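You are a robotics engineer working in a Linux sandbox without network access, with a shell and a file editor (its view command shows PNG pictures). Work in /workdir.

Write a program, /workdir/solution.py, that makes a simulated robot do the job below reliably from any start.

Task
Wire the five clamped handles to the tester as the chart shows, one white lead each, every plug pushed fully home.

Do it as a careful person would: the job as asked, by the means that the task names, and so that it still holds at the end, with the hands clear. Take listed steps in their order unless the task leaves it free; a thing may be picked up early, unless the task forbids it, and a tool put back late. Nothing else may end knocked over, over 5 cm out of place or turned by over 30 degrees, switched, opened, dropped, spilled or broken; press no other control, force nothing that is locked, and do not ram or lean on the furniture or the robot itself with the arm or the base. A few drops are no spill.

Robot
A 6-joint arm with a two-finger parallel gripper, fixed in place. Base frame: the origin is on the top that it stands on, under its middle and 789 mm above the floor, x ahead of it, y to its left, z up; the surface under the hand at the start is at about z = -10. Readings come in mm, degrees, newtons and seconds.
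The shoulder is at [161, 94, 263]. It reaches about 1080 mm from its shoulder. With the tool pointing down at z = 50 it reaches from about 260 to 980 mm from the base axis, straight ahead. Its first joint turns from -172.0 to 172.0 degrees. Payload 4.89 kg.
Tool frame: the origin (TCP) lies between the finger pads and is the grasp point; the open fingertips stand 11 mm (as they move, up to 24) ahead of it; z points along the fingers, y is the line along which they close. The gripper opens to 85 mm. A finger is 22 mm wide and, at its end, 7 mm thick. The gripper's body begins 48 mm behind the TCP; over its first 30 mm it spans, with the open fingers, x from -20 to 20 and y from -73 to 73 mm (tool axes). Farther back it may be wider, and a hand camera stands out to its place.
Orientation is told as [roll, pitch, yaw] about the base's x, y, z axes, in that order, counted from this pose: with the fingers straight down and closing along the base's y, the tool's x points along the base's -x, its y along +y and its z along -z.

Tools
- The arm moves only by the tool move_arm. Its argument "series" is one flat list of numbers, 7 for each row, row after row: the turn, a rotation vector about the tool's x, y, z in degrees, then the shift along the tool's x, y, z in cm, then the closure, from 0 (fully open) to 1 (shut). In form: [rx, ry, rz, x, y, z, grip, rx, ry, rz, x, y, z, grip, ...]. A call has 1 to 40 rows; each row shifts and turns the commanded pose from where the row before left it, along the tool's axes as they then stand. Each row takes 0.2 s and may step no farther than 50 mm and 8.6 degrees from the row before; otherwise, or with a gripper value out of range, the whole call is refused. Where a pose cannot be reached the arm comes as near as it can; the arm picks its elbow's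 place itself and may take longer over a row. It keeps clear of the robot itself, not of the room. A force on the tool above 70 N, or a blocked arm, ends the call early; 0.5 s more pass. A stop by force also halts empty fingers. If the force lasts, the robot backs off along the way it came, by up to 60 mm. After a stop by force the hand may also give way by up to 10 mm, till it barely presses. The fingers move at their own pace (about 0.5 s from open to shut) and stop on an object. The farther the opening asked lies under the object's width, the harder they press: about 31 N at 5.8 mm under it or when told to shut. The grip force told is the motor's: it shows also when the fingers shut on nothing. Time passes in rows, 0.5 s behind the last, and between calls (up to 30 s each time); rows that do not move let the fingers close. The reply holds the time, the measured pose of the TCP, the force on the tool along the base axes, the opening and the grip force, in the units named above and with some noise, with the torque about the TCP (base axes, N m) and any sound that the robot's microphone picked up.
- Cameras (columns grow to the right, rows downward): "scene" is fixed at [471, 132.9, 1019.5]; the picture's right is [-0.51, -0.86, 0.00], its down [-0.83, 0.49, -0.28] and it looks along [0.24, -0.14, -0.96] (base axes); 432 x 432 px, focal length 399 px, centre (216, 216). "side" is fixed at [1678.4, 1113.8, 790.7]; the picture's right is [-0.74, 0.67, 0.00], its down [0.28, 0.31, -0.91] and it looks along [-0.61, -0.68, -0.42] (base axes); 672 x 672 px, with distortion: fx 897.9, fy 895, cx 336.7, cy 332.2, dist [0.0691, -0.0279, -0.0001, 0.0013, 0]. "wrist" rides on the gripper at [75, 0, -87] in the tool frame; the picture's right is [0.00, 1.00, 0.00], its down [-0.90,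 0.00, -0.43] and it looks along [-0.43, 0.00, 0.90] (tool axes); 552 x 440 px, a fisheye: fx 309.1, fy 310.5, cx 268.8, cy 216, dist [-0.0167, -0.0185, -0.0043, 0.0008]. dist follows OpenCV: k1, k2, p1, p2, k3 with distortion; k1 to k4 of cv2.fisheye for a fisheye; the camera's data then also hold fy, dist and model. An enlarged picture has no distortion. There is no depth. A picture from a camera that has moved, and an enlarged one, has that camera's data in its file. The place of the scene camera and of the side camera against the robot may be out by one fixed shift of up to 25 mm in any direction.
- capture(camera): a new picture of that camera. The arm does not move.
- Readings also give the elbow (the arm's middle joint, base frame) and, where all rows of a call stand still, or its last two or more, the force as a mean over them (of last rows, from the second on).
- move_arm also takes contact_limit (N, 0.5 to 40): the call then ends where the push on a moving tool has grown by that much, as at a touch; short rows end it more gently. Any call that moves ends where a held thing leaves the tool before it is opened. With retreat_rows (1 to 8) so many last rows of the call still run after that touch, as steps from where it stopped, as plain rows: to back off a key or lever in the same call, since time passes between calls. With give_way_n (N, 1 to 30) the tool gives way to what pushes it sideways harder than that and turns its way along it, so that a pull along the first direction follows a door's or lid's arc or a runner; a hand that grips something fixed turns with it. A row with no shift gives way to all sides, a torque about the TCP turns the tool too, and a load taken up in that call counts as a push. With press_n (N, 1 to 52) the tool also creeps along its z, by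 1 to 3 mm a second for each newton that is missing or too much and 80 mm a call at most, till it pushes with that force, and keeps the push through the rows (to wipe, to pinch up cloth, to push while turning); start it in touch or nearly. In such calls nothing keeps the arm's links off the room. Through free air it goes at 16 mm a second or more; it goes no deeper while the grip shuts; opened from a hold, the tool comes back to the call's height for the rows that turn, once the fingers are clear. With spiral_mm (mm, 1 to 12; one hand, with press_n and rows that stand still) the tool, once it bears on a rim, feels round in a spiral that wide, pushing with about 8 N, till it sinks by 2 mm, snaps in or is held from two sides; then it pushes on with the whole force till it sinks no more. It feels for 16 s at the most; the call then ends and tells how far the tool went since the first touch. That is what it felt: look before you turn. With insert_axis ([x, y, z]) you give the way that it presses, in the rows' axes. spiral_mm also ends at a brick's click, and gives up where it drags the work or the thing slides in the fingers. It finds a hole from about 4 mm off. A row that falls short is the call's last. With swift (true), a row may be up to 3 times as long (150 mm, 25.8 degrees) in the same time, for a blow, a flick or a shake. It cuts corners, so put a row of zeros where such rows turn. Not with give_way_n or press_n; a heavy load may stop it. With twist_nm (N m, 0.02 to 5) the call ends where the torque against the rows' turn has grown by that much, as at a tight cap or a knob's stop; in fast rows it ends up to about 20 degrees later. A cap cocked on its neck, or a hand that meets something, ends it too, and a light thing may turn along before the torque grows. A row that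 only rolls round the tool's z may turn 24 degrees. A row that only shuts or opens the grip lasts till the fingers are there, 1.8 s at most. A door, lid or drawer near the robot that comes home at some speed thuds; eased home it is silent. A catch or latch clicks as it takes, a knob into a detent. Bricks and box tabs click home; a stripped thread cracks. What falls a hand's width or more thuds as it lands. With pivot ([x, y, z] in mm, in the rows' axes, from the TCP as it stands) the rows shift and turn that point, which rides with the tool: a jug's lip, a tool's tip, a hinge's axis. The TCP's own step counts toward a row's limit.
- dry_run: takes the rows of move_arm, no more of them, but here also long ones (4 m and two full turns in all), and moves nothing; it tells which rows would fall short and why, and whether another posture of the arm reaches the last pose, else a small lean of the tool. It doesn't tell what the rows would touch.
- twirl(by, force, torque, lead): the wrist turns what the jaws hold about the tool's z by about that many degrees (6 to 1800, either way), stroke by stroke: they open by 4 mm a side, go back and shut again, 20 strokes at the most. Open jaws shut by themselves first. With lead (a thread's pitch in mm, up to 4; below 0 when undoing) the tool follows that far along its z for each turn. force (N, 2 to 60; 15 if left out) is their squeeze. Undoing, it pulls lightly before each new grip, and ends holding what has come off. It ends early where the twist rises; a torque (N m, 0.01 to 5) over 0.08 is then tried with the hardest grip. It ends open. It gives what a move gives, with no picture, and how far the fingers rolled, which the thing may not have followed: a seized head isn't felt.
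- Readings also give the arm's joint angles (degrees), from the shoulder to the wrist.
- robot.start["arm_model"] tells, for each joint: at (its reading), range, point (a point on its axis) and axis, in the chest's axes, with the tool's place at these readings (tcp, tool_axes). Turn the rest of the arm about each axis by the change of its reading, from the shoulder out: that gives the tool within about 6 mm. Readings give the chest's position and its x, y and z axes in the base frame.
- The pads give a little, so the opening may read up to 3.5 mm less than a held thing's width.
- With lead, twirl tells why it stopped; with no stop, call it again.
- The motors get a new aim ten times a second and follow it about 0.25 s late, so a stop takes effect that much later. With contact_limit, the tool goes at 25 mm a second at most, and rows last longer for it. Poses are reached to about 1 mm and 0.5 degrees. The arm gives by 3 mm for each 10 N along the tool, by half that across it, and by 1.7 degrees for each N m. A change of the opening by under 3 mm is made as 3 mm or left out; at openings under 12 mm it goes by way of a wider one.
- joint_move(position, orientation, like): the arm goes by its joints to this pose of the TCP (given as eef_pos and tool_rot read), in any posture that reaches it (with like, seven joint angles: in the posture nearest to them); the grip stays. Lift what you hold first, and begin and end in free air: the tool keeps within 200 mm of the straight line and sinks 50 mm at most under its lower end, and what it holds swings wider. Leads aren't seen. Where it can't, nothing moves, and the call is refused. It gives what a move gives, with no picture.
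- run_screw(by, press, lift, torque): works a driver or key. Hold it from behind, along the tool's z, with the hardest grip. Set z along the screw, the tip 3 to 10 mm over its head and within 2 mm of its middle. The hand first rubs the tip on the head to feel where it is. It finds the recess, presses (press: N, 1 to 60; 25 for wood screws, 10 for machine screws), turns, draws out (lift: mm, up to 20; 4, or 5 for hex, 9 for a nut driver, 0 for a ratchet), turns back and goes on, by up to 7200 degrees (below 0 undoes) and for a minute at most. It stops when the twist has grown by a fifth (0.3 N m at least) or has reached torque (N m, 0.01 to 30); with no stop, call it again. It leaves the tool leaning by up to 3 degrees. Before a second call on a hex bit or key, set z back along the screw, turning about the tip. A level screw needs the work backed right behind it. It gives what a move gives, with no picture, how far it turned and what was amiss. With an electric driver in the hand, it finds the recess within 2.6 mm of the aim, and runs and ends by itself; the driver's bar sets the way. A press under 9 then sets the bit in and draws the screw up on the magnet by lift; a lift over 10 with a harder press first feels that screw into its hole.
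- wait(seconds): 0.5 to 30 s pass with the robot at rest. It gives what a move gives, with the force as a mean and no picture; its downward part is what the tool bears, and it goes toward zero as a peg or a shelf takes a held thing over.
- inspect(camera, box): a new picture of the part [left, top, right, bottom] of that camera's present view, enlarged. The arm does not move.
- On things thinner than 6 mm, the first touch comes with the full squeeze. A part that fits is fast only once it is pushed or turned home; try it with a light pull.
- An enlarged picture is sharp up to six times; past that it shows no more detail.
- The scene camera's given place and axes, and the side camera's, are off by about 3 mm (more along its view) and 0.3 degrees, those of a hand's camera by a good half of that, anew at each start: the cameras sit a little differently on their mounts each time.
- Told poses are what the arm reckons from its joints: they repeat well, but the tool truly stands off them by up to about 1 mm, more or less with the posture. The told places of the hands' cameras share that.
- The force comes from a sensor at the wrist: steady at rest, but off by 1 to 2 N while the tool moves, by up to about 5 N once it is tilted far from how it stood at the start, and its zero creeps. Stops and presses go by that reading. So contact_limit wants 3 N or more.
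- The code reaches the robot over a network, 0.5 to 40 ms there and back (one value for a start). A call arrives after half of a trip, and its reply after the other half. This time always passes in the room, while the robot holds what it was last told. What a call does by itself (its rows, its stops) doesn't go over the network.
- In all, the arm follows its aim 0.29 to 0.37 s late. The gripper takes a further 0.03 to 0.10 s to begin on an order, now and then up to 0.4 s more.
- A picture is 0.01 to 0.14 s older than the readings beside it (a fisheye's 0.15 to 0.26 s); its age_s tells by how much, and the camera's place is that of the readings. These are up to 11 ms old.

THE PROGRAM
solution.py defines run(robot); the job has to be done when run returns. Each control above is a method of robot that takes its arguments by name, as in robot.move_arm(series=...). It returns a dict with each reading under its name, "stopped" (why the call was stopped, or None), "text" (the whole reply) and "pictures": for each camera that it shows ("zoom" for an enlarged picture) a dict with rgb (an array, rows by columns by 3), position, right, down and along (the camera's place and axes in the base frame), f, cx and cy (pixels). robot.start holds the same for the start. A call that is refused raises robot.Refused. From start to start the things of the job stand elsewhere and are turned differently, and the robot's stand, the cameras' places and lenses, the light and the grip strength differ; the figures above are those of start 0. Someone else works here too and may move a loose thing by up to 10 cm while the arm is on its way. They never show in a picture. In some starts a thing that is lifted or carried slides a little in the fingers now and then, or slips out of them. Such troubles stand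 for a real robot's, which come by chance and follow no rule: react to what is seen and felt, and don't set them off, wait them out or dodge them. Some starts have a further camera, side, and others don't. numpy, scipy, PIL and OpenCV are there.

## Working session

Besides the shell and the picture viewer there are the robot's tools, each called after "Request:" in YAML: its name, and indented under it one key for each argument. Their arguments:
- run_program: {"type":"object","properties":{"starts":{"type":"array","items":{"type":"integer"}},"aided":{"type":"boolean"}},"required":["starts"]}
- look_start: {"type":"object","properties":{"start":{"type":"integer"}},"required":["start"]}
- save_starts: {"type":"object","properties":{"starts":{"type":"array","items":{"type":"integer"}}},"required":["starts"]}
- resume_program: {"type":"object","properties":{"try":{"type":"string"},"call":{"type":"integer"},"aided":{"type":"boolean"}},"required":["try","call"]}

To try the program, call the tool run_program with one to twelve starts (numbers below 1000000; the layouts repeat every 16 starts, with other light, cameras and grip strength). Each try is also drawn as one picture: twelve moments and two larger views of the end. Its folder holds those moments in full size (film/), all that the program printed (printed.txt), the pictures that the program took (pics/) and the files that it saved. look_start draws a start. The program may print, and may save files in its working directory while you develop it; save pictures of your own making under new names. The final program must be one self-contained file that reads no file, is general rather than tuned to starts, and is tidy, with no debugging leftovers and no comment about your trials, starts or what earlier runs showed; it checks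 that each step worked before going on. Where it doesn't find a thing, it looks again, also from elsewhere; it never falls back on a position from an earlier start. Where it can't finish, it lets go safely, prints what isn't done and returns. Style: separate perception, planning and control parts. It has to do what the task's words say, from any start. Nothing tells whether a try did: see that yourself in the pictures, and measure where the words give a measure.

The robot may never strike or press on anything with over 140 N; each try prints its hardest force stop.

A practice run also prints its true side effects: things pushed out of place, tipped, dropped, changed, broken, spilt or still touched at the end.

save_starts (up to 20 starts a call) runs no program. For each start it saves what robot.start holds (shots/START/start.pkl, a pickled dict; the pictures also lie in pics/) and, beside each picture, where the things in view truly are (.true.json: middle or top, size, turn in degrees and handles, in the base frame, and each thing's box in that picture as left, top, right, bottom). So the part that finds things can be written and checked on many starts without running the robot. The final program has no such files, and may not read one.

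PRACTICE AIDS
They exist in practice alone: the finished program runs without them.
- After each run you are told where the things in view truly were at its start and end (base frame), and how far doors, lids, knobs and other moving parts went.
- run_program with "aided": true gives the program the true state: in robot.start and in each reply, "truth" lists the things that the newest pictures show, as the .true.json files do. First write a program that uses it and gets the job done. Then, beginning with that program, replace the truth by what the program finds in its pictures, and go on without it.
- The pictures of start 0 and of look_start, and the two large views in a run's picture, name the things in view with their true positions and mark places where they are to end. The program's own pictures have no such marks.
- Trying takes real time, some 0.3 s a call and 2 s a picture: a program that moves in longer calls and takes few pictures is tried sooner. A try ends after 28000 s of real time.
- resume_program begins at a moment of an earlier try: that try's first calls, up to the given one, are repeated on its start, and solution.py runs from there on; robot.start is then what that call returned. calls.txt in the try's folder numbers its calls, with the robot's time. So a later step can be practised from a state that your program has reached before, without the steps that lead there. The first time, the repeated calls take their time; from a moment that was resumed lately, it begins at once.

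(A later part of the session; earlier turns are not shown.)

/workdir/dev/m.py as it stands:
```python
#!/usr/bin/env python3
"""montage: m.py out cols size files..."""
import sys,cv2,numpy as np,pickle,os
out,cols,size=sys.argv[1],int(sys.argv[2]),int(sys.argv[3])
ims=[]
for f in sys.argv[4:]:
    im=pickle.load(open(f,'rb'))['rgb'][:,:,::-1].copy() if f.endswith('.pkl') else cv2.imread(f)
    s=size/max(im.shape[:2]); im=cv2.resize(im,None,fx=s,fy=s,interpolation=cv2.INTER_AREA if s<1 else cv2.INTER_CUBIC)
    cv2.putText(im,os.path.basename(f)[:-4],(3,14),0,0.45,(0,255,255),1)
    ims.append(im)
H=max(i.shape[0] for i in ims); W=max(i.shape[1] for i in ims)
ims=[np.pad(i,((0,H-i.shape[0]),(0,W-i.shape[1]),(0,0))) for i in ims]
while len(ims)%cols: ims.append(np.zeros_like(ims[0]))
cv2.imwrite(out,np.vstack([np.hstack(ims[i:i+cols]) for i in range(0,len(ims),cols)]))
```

```bash
cd /workdir && cat dev/e5.py dev/e6.py; ls runs/006_start0 runs/004_start1 v | head -150; cat shots/0/pics/*scene*.true.json | head -c 3000
```

```text
def looking(eye, target, down):
    z = unit(target - eye); R = axes_from(z, np.cross(down, z))
    return Pose(eye, R).carrying(CAMERA_MOUNT.inverse())
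def run(robot):
    robot = Spy(robot); a = Arm(robot); kin = Kinematics(robot.start)
    a.straight(Pose(np.array([*a.aim.p[:2], 400.]), a.aim.R))
    B = Bench(np.array([665.13, -17.67, -9.6]), turn(UP, 3.66)); W = Workspace(kin, B)
    def go(g, step=45, **kw):
        t = time.process_time(); rows = W.way(a.aim, g, a.gap, step); print('way', len(rows), W.room([g], a.gap), time.process_time() - t); return a.follow(rows, **kw)
    views = []
    for eye, tgt, down in [([-50, -50, 480], [60, -50, 0], [1, 0, 0]), ([0, 130, 420], [0, 0, 60], [0, 1, 0]), ([130, -50, 450], [-40, -20, 0], [-1, 1, 0]), ([0, -200, 480], [0, 40, 0], [0, 1, 0])]:
        go(looking(B.world(eye), B.world(tgt), B.R @ down), still=2)
        views.append(View(robot.inspect(camera='wrist', box=[125, 10, 415, 300])['pictures']['zoom']))
    ports, handles, cols, corr = survey_sockets(views, B); B = Bench.under(ports); W = Workspace(kin, B); print(B, ports, handles, cols)
    def near(p):
        robot.side(B.world([0, 0, 80]), 200)
        c, yaw, tilt = min(robot.plugs(), key=lambda t: norm(np.array(t[0]) - p)); print('plug', B.local(c), yaw - 90 - 3.66, tilt)
        return Pose(np.array([*c[:2], B.p[2] + 6]), turn(UP, yaw - 90))
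    def pick(P, pitch):
        H = plug_in_hand(pitch); g = P.carrying(H.inverse())
        a.closure = 1 - 26 / 85
        go(g.shifted(UP * 40)); a.straight(g.shifted(UP * 3)); a.straight(g.shifted(-UP * 6), step=1.5, contact_limit=4)
        print('touch', pitch, a.pose.p - g.p)
        a.straight(Pose(np.array([*g.p[:2], a.pose.p[2] + 1]), g.R)); a.set_jaws(0); robot.inspect(camera='wrist', box=[220, 180, 320, 280])
        print('held at', a.pose.local(P.p), H.p); H.p = a.pose.local(P.p) * [1, 0, 1]
        return H
    def insert(S, H, az, slow):
        P = Pose(S + UP * 11.5, axes_from(B.R @ turn(UP, az) @ [1, 0, 0], -UP)); g = P.carrying(H.inverse())
        go(g.shifted(UP * 30), step=25); a.straight(g.shifted(UP * 12), still=2)
        robot.inspect(camera='wrist', box=[220, 160, 320, 260]); robot.side(S, 56); print([t for t in robot.plugs() if t[0][2] > 20])
        print('goal', g.p)
        if slow:
            for i in range(12):
                a.straight(a.aim.shifted(-UP * 1.5), still=1)
                if a.force[2] > 30: break
        else:
            a.follow([], still=3, press_n=25, spiral_mm=4, insert_axis=list(H.R[:, 0]))
        print('left', a.pose.p - g.p)
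        robot.inspect(camera='wrist', box=[220, 160, 320, 260]); robot.side(S, 56); print([t for t in robot.plugs() if t[0][2] > 20])
        a.straight(Pose(a.pose.p, a.aim.R)); a.set_jaws(26)
        a.straight(a.aim.shifted(P.R[:, 2] * 50 + UP * 20), still=2); robot.inspect(camera='wrist', box=[200, 140, 340, 280])
    for k, (h, p0) in enumerate([(1, [393, 83, 0]), (3, [467, 5, 0])]):
        H = pick(near(np.array(p0)), 0)
        a.straight(a.aim.shifted(UP * 100), step=25)
        def over(u, v, z, az): return B.carrying(Pose(np.array([u, v, z], float), turn(UP, az))).carrying(H.inverse())
        uA = 100
        a.follow(W.sweep([a.aim, over(uA - 280, 100, 400, 30)], 25)); robot.side(B.world([0, 0, 150]), 200)
        a.follow(W.sweep([a.aim, over(uA - 280, 100, 400, -30), over(uA - 260, 100, 320, -30), over(uA - 120, 100, 200, -30), over(uA, 100, 30, -30), over(uA, 100, 7, -30)], 25))
        a.set_jaws(26); a.straight(a.aim.shifted(UP * 50))
        H = pick(near(a.aim.p), 45)
        a.straight(a.aim.shifted(UP * 80), step=25)
        insert(ports[k], H, 70, k == 0)
        H = pick(near(B.world([uA - 300, 100, 0])), 45)
        a.straight(a.aim.shifted(UP * 100), step=25)
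        mid = Pose(B.world([(B.local(ports[k])[0] + B.local(handles[h])[0]) / 2, -10, 270]), B.R @ turn(UP, -100)).carrying(H.inverse())
        a.follow(W.sweep([a.aim, mid], 25)); robot.side(B.world([0, 0, 150]), 150)
        insert(handles[h], H, -90, k == 0)
        robot.side(B.world([0, 0, 150]), 150); robot.side(B.world([0, -40, 100]), 100, 'scene')
        a.straight(a.aim.shifted(UP * 100))
        W.cords = np.vstack([W.cords, np.linspace(ports[k] + UP * 60, handles[h] + UP * 70, 8)])
def run(robot):
    robot = Spy(robot, False); a = Arm(robot); a.closure = 1.0
    g0 = a.aim.shifted([0.5, -1.3, 0]); S = np.array([725.2, -14.5, 40.4]); tip = S + UP * 2.5
    side = g0.R[:, 1]; fwd = np.cross(side, UP)
    for ax, ang, off in [(side, 0, fwd * 2), (side, 0, -fwd * 2), (side, 0, side * 3), (side, 5, 0), (side, -5, 0), (fwd, 5, 0), (side, 10, 0), (side, -10, 0)]:
        T = turn(ax, ang); g = Pose(tip + T @ (g0.p - tip) + off, T @ g0.R); zt = g.R[:, 2]
        def C(F): return 0.15 * F + 0.15 * zt * (zt @ F)
        a.straight(g, still=2); F0 = a.force; M0 = np.array(a.reply['moment']); print('TEST', ang, off)
        for depth, F in [(4, 5), (6, 12), (8, 20), (10, 28), (12, 35), (13, 42), (14, 48), (15, 54)]:
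            a.straight(g.shifted(-UP * depth - C(UP * F)), still=1, step=3); snap = 'snap' in a.reply['text']
            robot.inspect(camera='wrist', box=[225, 170, 315, 260]); f = a.force - F0
            m = np.array(a.reply['moment']) - M0 - np.cross(S - UP * 3 - a.pose.p, f) / 1000
            print(depth, F, a.pose.world(g.local(tip)) - tip, f, 'M', np.array([m @ side, m @ fwd]), [t for t in robot.plugs() if t[0][2] > 20 and t[0][0] < 750])
            if snap or f[2] > 42 or (ang == 0 and F > 15): break
        a.straight(g.shifted(UP * 8), step=5)
runs/004_start1:
B.pkl
calls.txt
film
film.png
pics
printed.txt
s003_scene.pkl
s005_wrist_rig.pkl
s007_wrist_rig.pkl
s009_wrist_far.pkl
s011_wrist_rig.pkl
s013_wrist_rig.pkl
s015_wrist_near.pkl
s017_wrist_chart.pkl
s019_wrist_chart.pkl
solution.py
start.pkl

runs/006_start0:
calls.txt
film
film.png
log.txt
pics
printed.txt
s003_wrist.pkl
s005_wrist.pkl
s007_wrist.pkl
s009_wrist.pkl
s010_side.pkl
s016_wrist.pkl
s019_side.pkl
s024_side.pkl
s030_wrist.pkl
s034_wrist.pkl
s035_side.pkl
s048_wrist.pkl
s049_side.pkl
s053_wrist.pkl
s054_side.pkl
s060_wrist.pkl
s063_side.pkl
s066_wrist.pkl
s067_side.pkl
s080_wrist.pkl
s081_side.pkl
s085_wrist.pkl
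s086_side.pkl
s087_scene.pkl
s089_side.pkl
s095_wrist.pkl
s098_side.pkl
s103_side.pkl
s110_wrist.pkl
s114_wrist.pkl
s115_side.pkl
s117_wrist.pkl
s118_side.pkl
s122_wrist.pkl
s123_side.pkl
s129_wrist.pkl
s132_side.pkl
s135_wrist.pkl
s136_side.pkl
s138_wrist.pkl
s139_side.pkl
s143_wrist.pkl
s144_side.pkl
s145_scene.pkl
solution.py
start.pkl

v:
a.png
scene0.png
scene1.png
side0.png
side1.png
wrist0.png
wrist1.png
{"time_s": 0.0, "things": [{"name": "white lead", "centre": [1054.0, 20.0, -7.0], "corners": [[1022.0, 116.0, -3.0], [1022.0, 116.0, -3.0], [1075.0, -49.0, -7.0], [1100.0, -34.0, -7.0]], "top_z": -3.0, "box": [115, 110, 159, 155]}, {"name": "white plug", "centre": [1013.0, 133.0, -3.0], "size": [12.0, 12.0, 42.0], "yaw": -155.0, "tilt": 90, "foot_top_z": [-9.0, 3.0], "box": [106, 155, 116, 167]}, {"name": "white plug", "centre": [1017.0, 99.0, -3.0], "size": [12.0, 12.0, 42.0], "yaw": -171.0, "tilt": 90, "foot_top_z": [-9.0, 3.0], "box": [115, 149, 128, 159]}, {"name": "white lead", "centre": [1014.0, -43.0, -7.0], "corners": [[1004.0, 53.0, -3.0], [940.0, 1.0, -3.0], [1035.0, -116.0, -7.0], [1057.0, -96.0, -7.0]], "top_z": -3.0, "box": [139, 111, 186, 158]}, {"name": "white plug", "centre": [1001.0, 72.0, -3.0], "size": [12.0, 12.0, 42.0], "yaw": -170.0, "tilt": 90, "foot_top_z": [-9.0, 3.0], "box": [127, 149, 139, 159]}, {"name": "white plug", "centre": [922.0, 7.0, -3.0], "size": [12.0, 12.0, 42.0], "yaw": -111.0, "tilt": 90, "foot_top_z": [-9.0, 3.0], "box": [164, 158, 169, 173]}, {"name": "white lead", "centre": [919.0, 2.0, -5.0], "corners": [[918.0, 104.0, -3.0], [840.0, 52.0, -3.0], [937.0, -63.0, -6.0], [967.0, -50.0, -3.0]], "top_z": -1.0, "box": [137, 143, 186, 197]}, {"name": "white plug", "centre": [908.0, 120.0, -3.0], "size": [12.0, 12.0, 42.0], "yaw":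 -150.0, "tilt": 90, "foot_top_z": [-9.0, 3.0], "box": [128, 182, 137, 196]}, {"name": "white plug", "centre": [836.0, 71.0, -3.0], "size": [12.0, 12.0, 42.0], "yaw": -169.0, "tilt": 90, "foot_top_z": [-9.0, 3.0], "box": [155, 196, 168, 207]}, {"name": "white lead", "centre": [442.0, -88.0, -7.0], "corners": [[411.0, -9.0, -4.0], [388.0, -123.0, -7.0], [485.0, -128.0, -7.0], [477.0, -12.0, -3.0]], "top_z": -3.0, "box": [258, 275, 316, 326]}, {"name": "white plug", "centre": [467.0, 5.0, -3.0], "size": [12.0, 12.0, 42.0], "yaw": -149.0, "tilt": 90, "foot_top_z": [-9.0, 3.0], "box": [250, 301, 259, 317]}, {"name": "white plug", "centre": [409.0, 10.0, -3.0], "size": [12.0, 12.0, 42.0], "yaw": -174.0, "tilt": 92, "foot_top_z": [-10.0, 4.0], "box": [259, 325, 273, 337]}, {"name": "white lead", "centre": [339.0, 11.0, -6.0], "corners": [[380.0, 69.0, -3.0], [272.0, -17.0, -7.0], [286.0, -38.0, -7.0], [436.0, 41.0, -2.0]], "top_z": 0.0, "box": [250, 328, 311, 379]}, {"name": "white plug", "centre": [452.0, 50.0, -3.0], "size": [12.0, 12.0, 42.0], "yaw": 120.0, "tilt": 88, "foot_top_z": [-10.0, 4.0], "box": [235, 320, 250, 330]}, {"name": "white plug", "centre": [393.0, 83.0, -3.0], "size": [12.0, 12.0, 42.0], "yaw": 136.0, "tilt": 90, "foot_top_z": [-9.0, 3.0], "box": [235, 350, 252, 357]}, {"name": "finished handle number eleven minus button", "centre": [236.0, -380.0, 24.0], "handles": [[236.0, -380.0, 25.0]], "moves": "slides", "axis": [-0.02, 0.03, -1.0], "now": -0.0, "shut_open": [0.0, 1.0]}]}
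```

View /workdir/start0/pics/000_side.png

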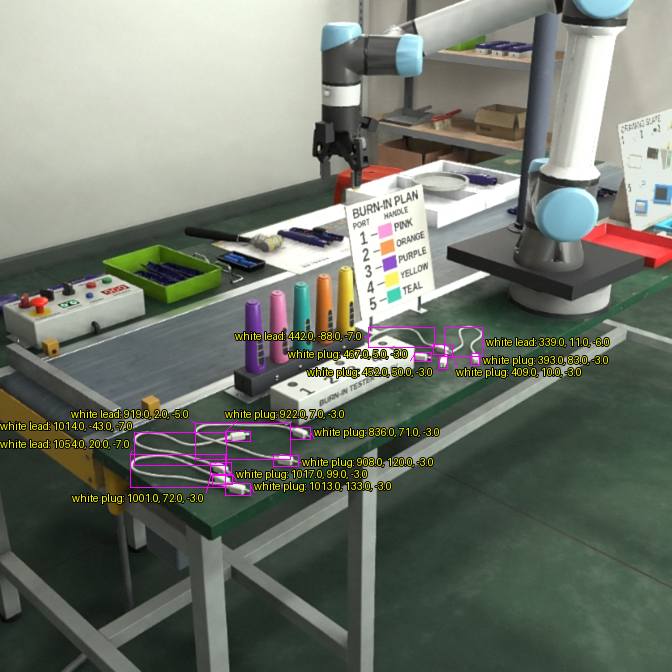

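View /workdir/start0/pics/000_scene.png

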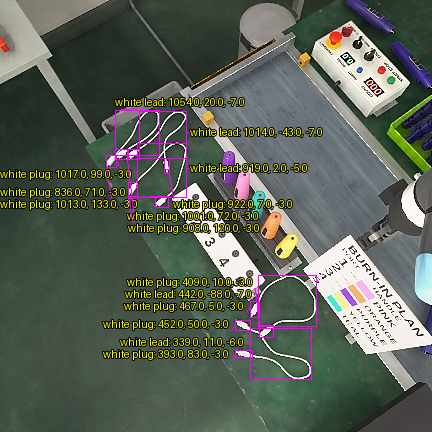

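```bash
cd /workdir && dev/m.py v/a.png 4 480 runs/004_start{0,1,2,3}/s009_wrist_far.pkl runs/004_start{0,1,2,3}/s015_wrist_near.pkl; dev/m.py v/b.png 4 480 runs/006_start0/s{016_wrist,019_side,024_side,030_wrist,034_wrist,048_wrist,053_wrist,054_side,063_side,066_wrist,086_side,087_scene,114_wrist,135_wrist,144_side,145_scene}.pkl
```

```text
Traceback (most recent call last):
  File "/workdir/dev/m.py", line 7, in <module>
    im=pickle.load(open(f,'rb'))['rgb'][:,:,::-1].copy() if f.endswith('.pkl') else cv2.imread(f)
                   ~~~~^^^^^^^^
FileNotFoundError: [Errno 2] No such file or directory: 'runs/004_start0/s009_wrist_far.pkl'
```

View /workdir/v/a.png

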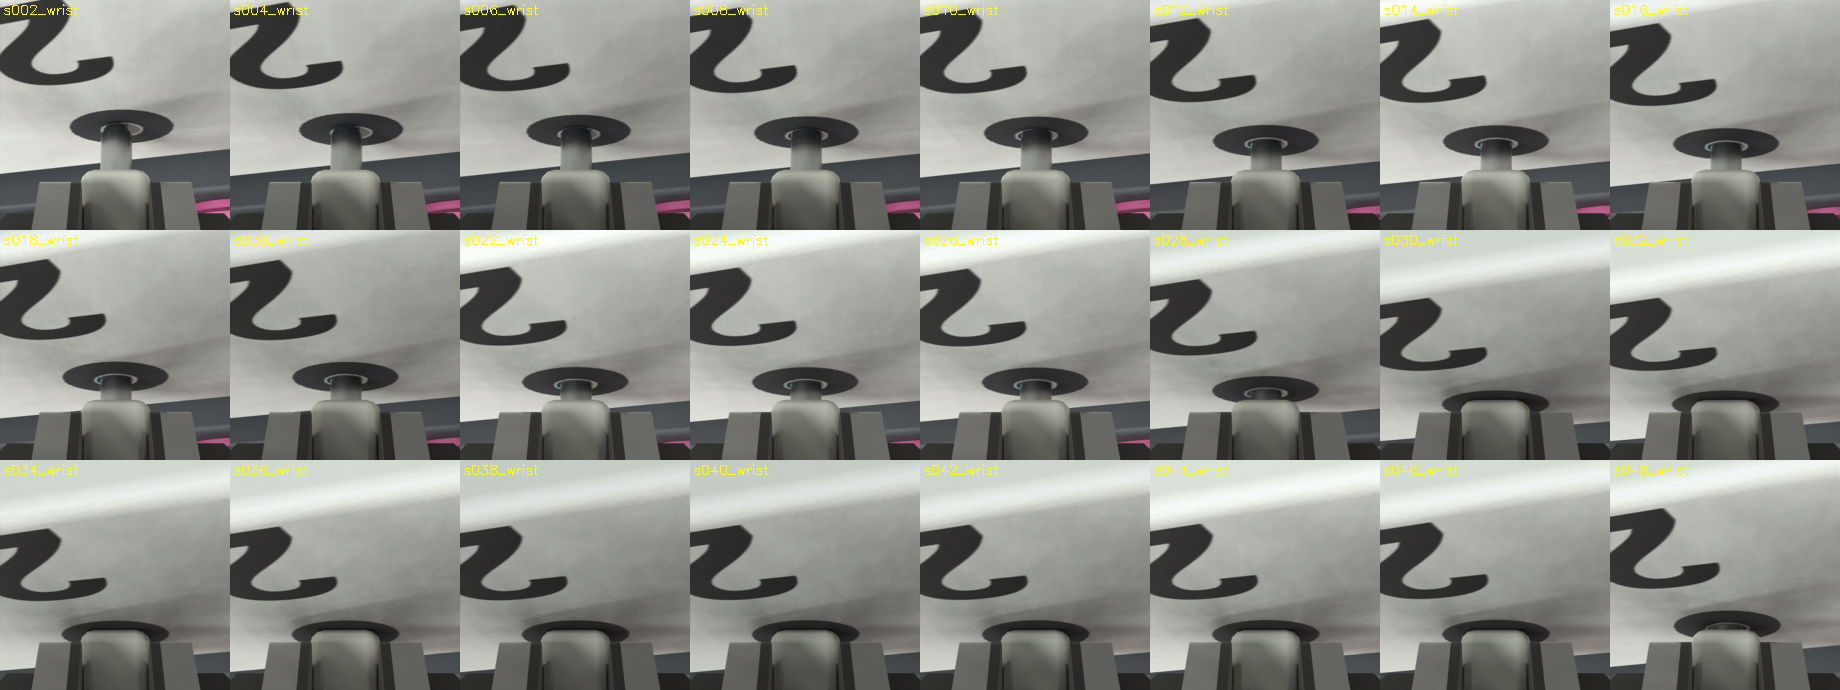

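View /workdir/v/b.png

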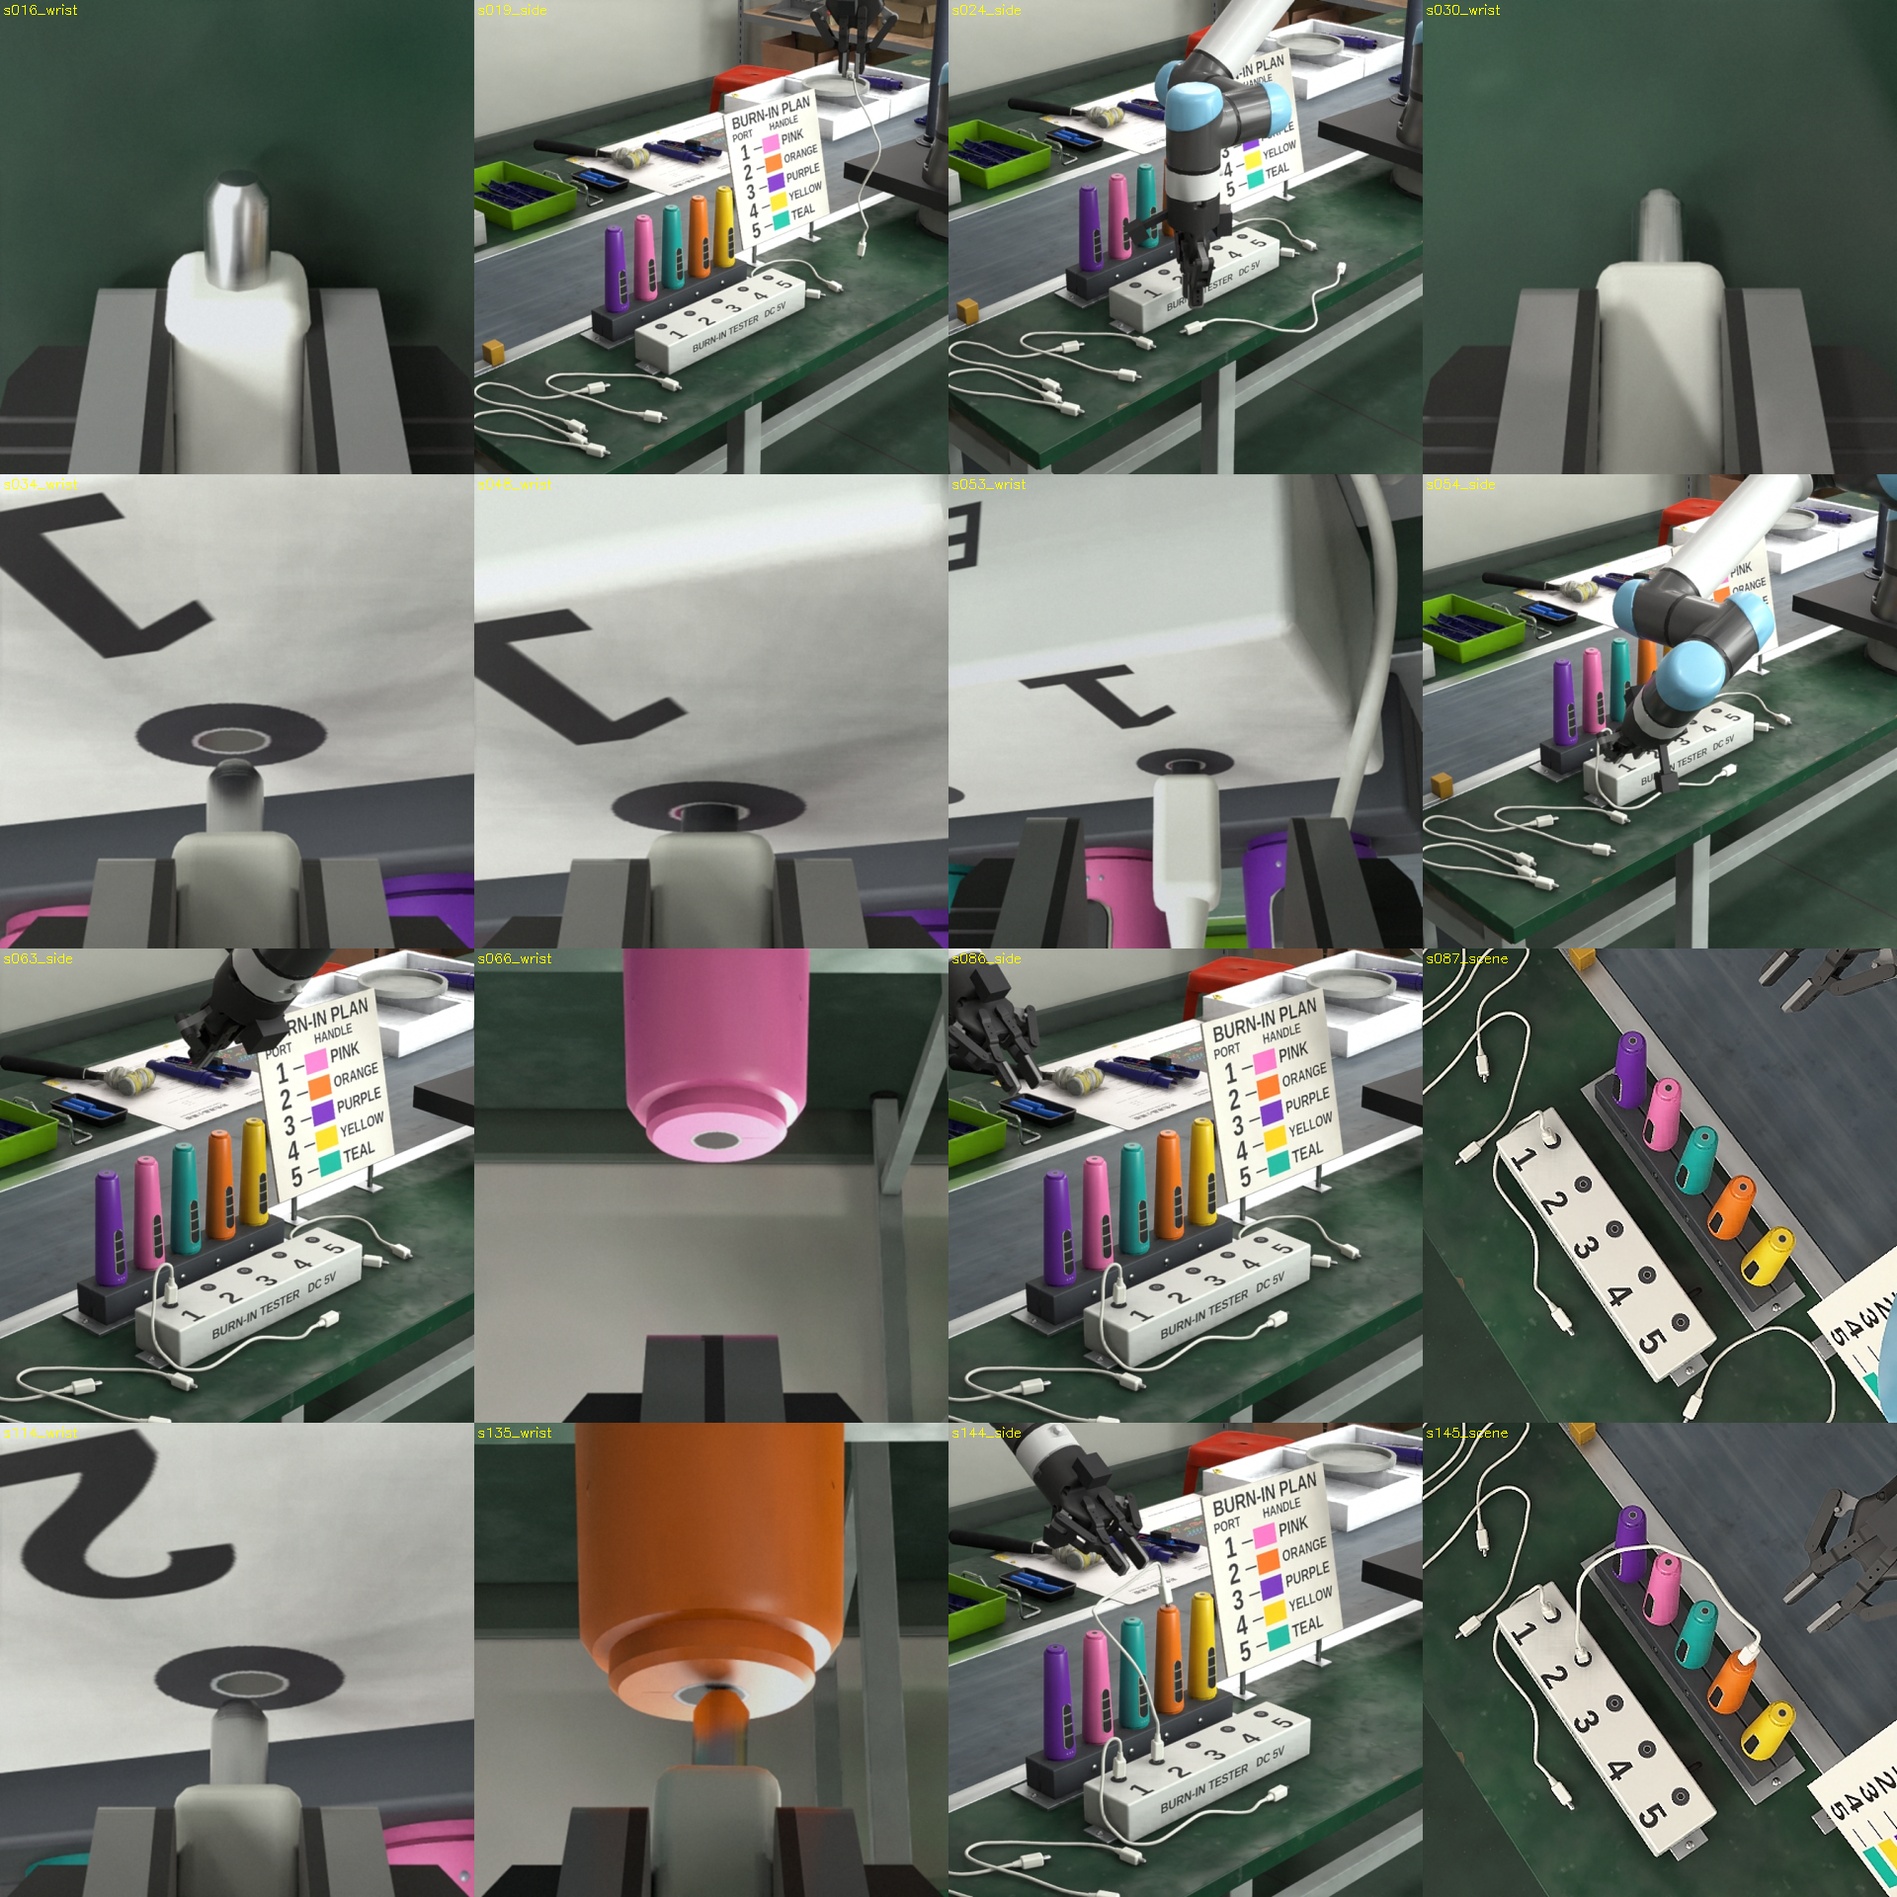

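```bash
cd /workdir && dev/m.py v/a.png 4 480 runs/004_start*/s*_wrist_far.pkl runs/004_start*/s*_wrist_near.pkl runs/004_start*/s*_wrist_chart.pkl; cat dev/e3.py; sed -n 1,12p runs/008_start0/log.txt | cut -c1-250; grep -n "#3[4-9]\|#4[0-9]" runs/006_start0/log.txt | cut -c1-200
```

```text
CAM = Pose(np.array([75., 0, -87]), np.column_stack([[0, 1, 0], [-0.9031, 0, -0.4294], [-0.4294, 0, 0.9031]]))
def looking(eye, target, down):
    z = unit(target - eye); R = axes_from(z, np.cross(down, z))
    return Pose(eye, R).carrying(CAM.inverse())
def run(robot):
    robot = Spy(robot); a = Arm(robot); kin = Kinematics(robot.start)
    a.straight(Pose(np.array([*a.aim.p[:2], 400.]), a.aim.R))
    v = View(robot.start['pictures']['scene']); row = socket_rows(v)[0]
    if row is None:
        a.straight(Pose(np.array([400, 100, 400.]), a.aim.R))
        v = View(robot.capture(camera='scene')['pictures']['scene']); row = socket_rows(v)[0]
    P = v.at_height([s.pixel for s in row], 40)
    u = unit(P[0] - P[4]); u *= np.sign(u @ P[2])
    B = Pose(level(P[2]), axes_from(UP, u)); pickle.dump((B.p, B.R), open('B.pkl', 'wb'))
    def look(eye, tgt, down, box, tag):
        g = looking(B.world(eye), B.world(tgt), B.R @ down); g.R = Rotation.from_matrix(g.R).as_matrix()
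        a.straight(g, still=2); robot.tag = tag
        print('err', a.pose.p - g.p, g.turn_to(a.pose), kin.solve(a.pose)[0], a.reply['joint angles'])
        robot.inspect(camera='wrist', box=box)
    box = [125, 10, 415, 300]
    look([-50, -50, 480], [60, -50, 0], [1, 0, 0], box, '_rig')
    look([0, 130, 420], [0, 0, 60], [0, 1, 0], box, '_rig')
    look([200, 30, 400], [330, 30, 0], [1, 0, 0], [125, 50, 415, 340], '_far')
    look([130, -50, 450], [-60, -50, 0], [-1, 0.5, 0], box, '_rig')
    look([0, -200, 480], [0, 40, 0], [0, 1, 0], box, '_rig')
    look([-330, 30, 460], [-330, 100, 0], [0, 1, 0], box, '_near')
    look([-280, 150, 300], [-280, -150, 0], [0, 1, 0], box, '_chart')
    look([-100, 200, 300], [-200, -150, 0], [0, 1, 0], [75, 0, 465, 300], '_chart')
    g = Pose(B.world([0, 90, 200]), B.R @ TOOL_DOWN); a.closure = 1 - 26 / 85
    a.straight(g); a.straight(g.shifted(-UP * 160))
    a.straight(g.shifted(-UP * 195), step=3, contact_limit=4)
    a.follow([], still=3)
    a.straight(a.aim.shifted(UP * 20))
    for i in range(3): a.follow([], still=1)
    for i in range(4): a.straight(a.aim.shifted([0.3, 0, 0]))
TEST 0 [-0.58 -1.91  0.  ]
4 5 [ 0.43 -0.37 -3.97] [-0.6 -0.2  2.9] M [-0.02  0.02] [([725.0, -16.0, 61.0], -105.0, 1)]
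6 12 [ 0.46 -0.31 -4.21] [-2.6  2.8 11.2] M [-0.13 -0.01] [([725.0, -16.0, 61.0], -105.0, 1)]
8 20 [ 0.59 -0.09 -4.25] [-6.5  5.3 19.4] M [-0.11  0.08] [([725.0, -16.0, 61.0], -105.0, 0)]
TEST 0 [ 0.58  1.91 -0.  ]
4 5 [ 0.33 -0.61 -3.55] [-1.3  0.3  5.1] M [-0.03 -0.03] [([726.0, -13.0, 61.0], -105.0, 1)]
6 12 [ 0.02 -1.44 -4.09] [-4.4 -0.1 13.2] M [ 0.04 -0.05] [([726.0, -13.0, 61.0], -105.0, 1)]
8 20 [-0.48 -2.55 -6.91] [-5.  -0.4 16.5] M [-0.02 -0.08] [([725.0, -15.0, 58.0], -105.0, 1)]
TEST 0 [ 2.87 -0.87  0.  ]
4 5 [ 0.42 -1.54 -2.78] [-3.2  0.3  8.1] M [-0.03  0.02] [([728.0, -17.0, 62.0], -105.0, 0)]
6 12 [ 0.46 -1.63 -2.78] [-5.1  1.8 17.6] M [-0.02  0.03] [([728.0, -16.0, 62.0], -105.0, 0)]
8 20 [ 0.46 -1.56 -2.71] [-6.3  3.4 24.7] M [-0.02  0.06] [([728.0, -16.0, 62.0], -105.0, 1)]
55:  #36 t62.1 r93 n2  [791.4, 9.3, 77.5] [0.2, -45.0, -106.7] F [-0.2, 0.7, 0.3] M [0.0, -0.09, 0.02] g 12.0 
56:  #37 t63.2 r95 n2  [791.4, 9.1, 75.6] [0.2, -45.0, -106.8] F [-0.5, 0.1, 1.8] M [0.06, -0.1, 0.01] g 12.0 
57:  #38 t64.2 r97 n2  [791.5, 9.2, 75.1] [0.2, -45.1, -106.8] F [-0.7, 0.4, 3.6] M [0.0, -0.1, 0.03] g 12.0 
58:  #39 t65.3 r100 n2  [791.7, 9.0, 74.3] [0.2, -45.2, -106.8] F [-1.2, 0.2, 5.4] M [-0.04, -0.02, -0.02] g 12.0 
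59:  #40 t66.3 r102 n2  [791.9, 9.1, 73.9] [0.2, -45.3, -106.9] F [-2.1, 0.3, 7.5] M [-0.1, 0.01, -0.02] g 12.0 
60:  #41 t67.3 r104 n2  [792.0, 9.2, 73.8] [0.2, -45.5, -106.9] F [-3.7, 0.3, 10.6] M [-0.18, 0.1, -0.07] g 12.0 
61:  #42 t68.4 r106 n2  [791.5, 9.7, 72.5] [0.0, -45.4, -106.8] F [-4.8, 2.5, 12.6] M [-0.11, 0.13, -0.1] g 12.0 
62:  #43 t69.4 r107 n2  [791.5, 9.9, 72.4] [0.1, -45.7, -106.9] F [-5.5, 0.1, 15.0] M [-0.29, 0.17, -0.09] g 12.0 
63:  #44 t70.5 r109 n2  [791.4, 9.7, 71.9] [0.2, -45.7, -106.9] F [-5.4, 1.4, 18.1] M [-0.28, 0.17, -0.09] g 12.0 
64:  #45 t71.5 r110 n2  [791.5, 9.8, 71.6] [0.1, -45.9, -106.9] F [-6.5, 1.4, 22.1] M [-0.38, 0.26, -0.13] g 12.0 
65:  #46 t72.6 r112 n2  [791.5, 9.6, 70.8] [-0.1, -46.0, -106.8] F [-8.8, 2.2, 23.7] M [-0.38, 0.31, -0.15] g 12.0 
66:  #47 t73.6 r113 n2  [791.5, 9.8, 70.6] [0.0, -46.3, -106.9] F [-9.6, -0.6, 27.8] M [-0.54, 0.33, -0.15] g 12.0 
```

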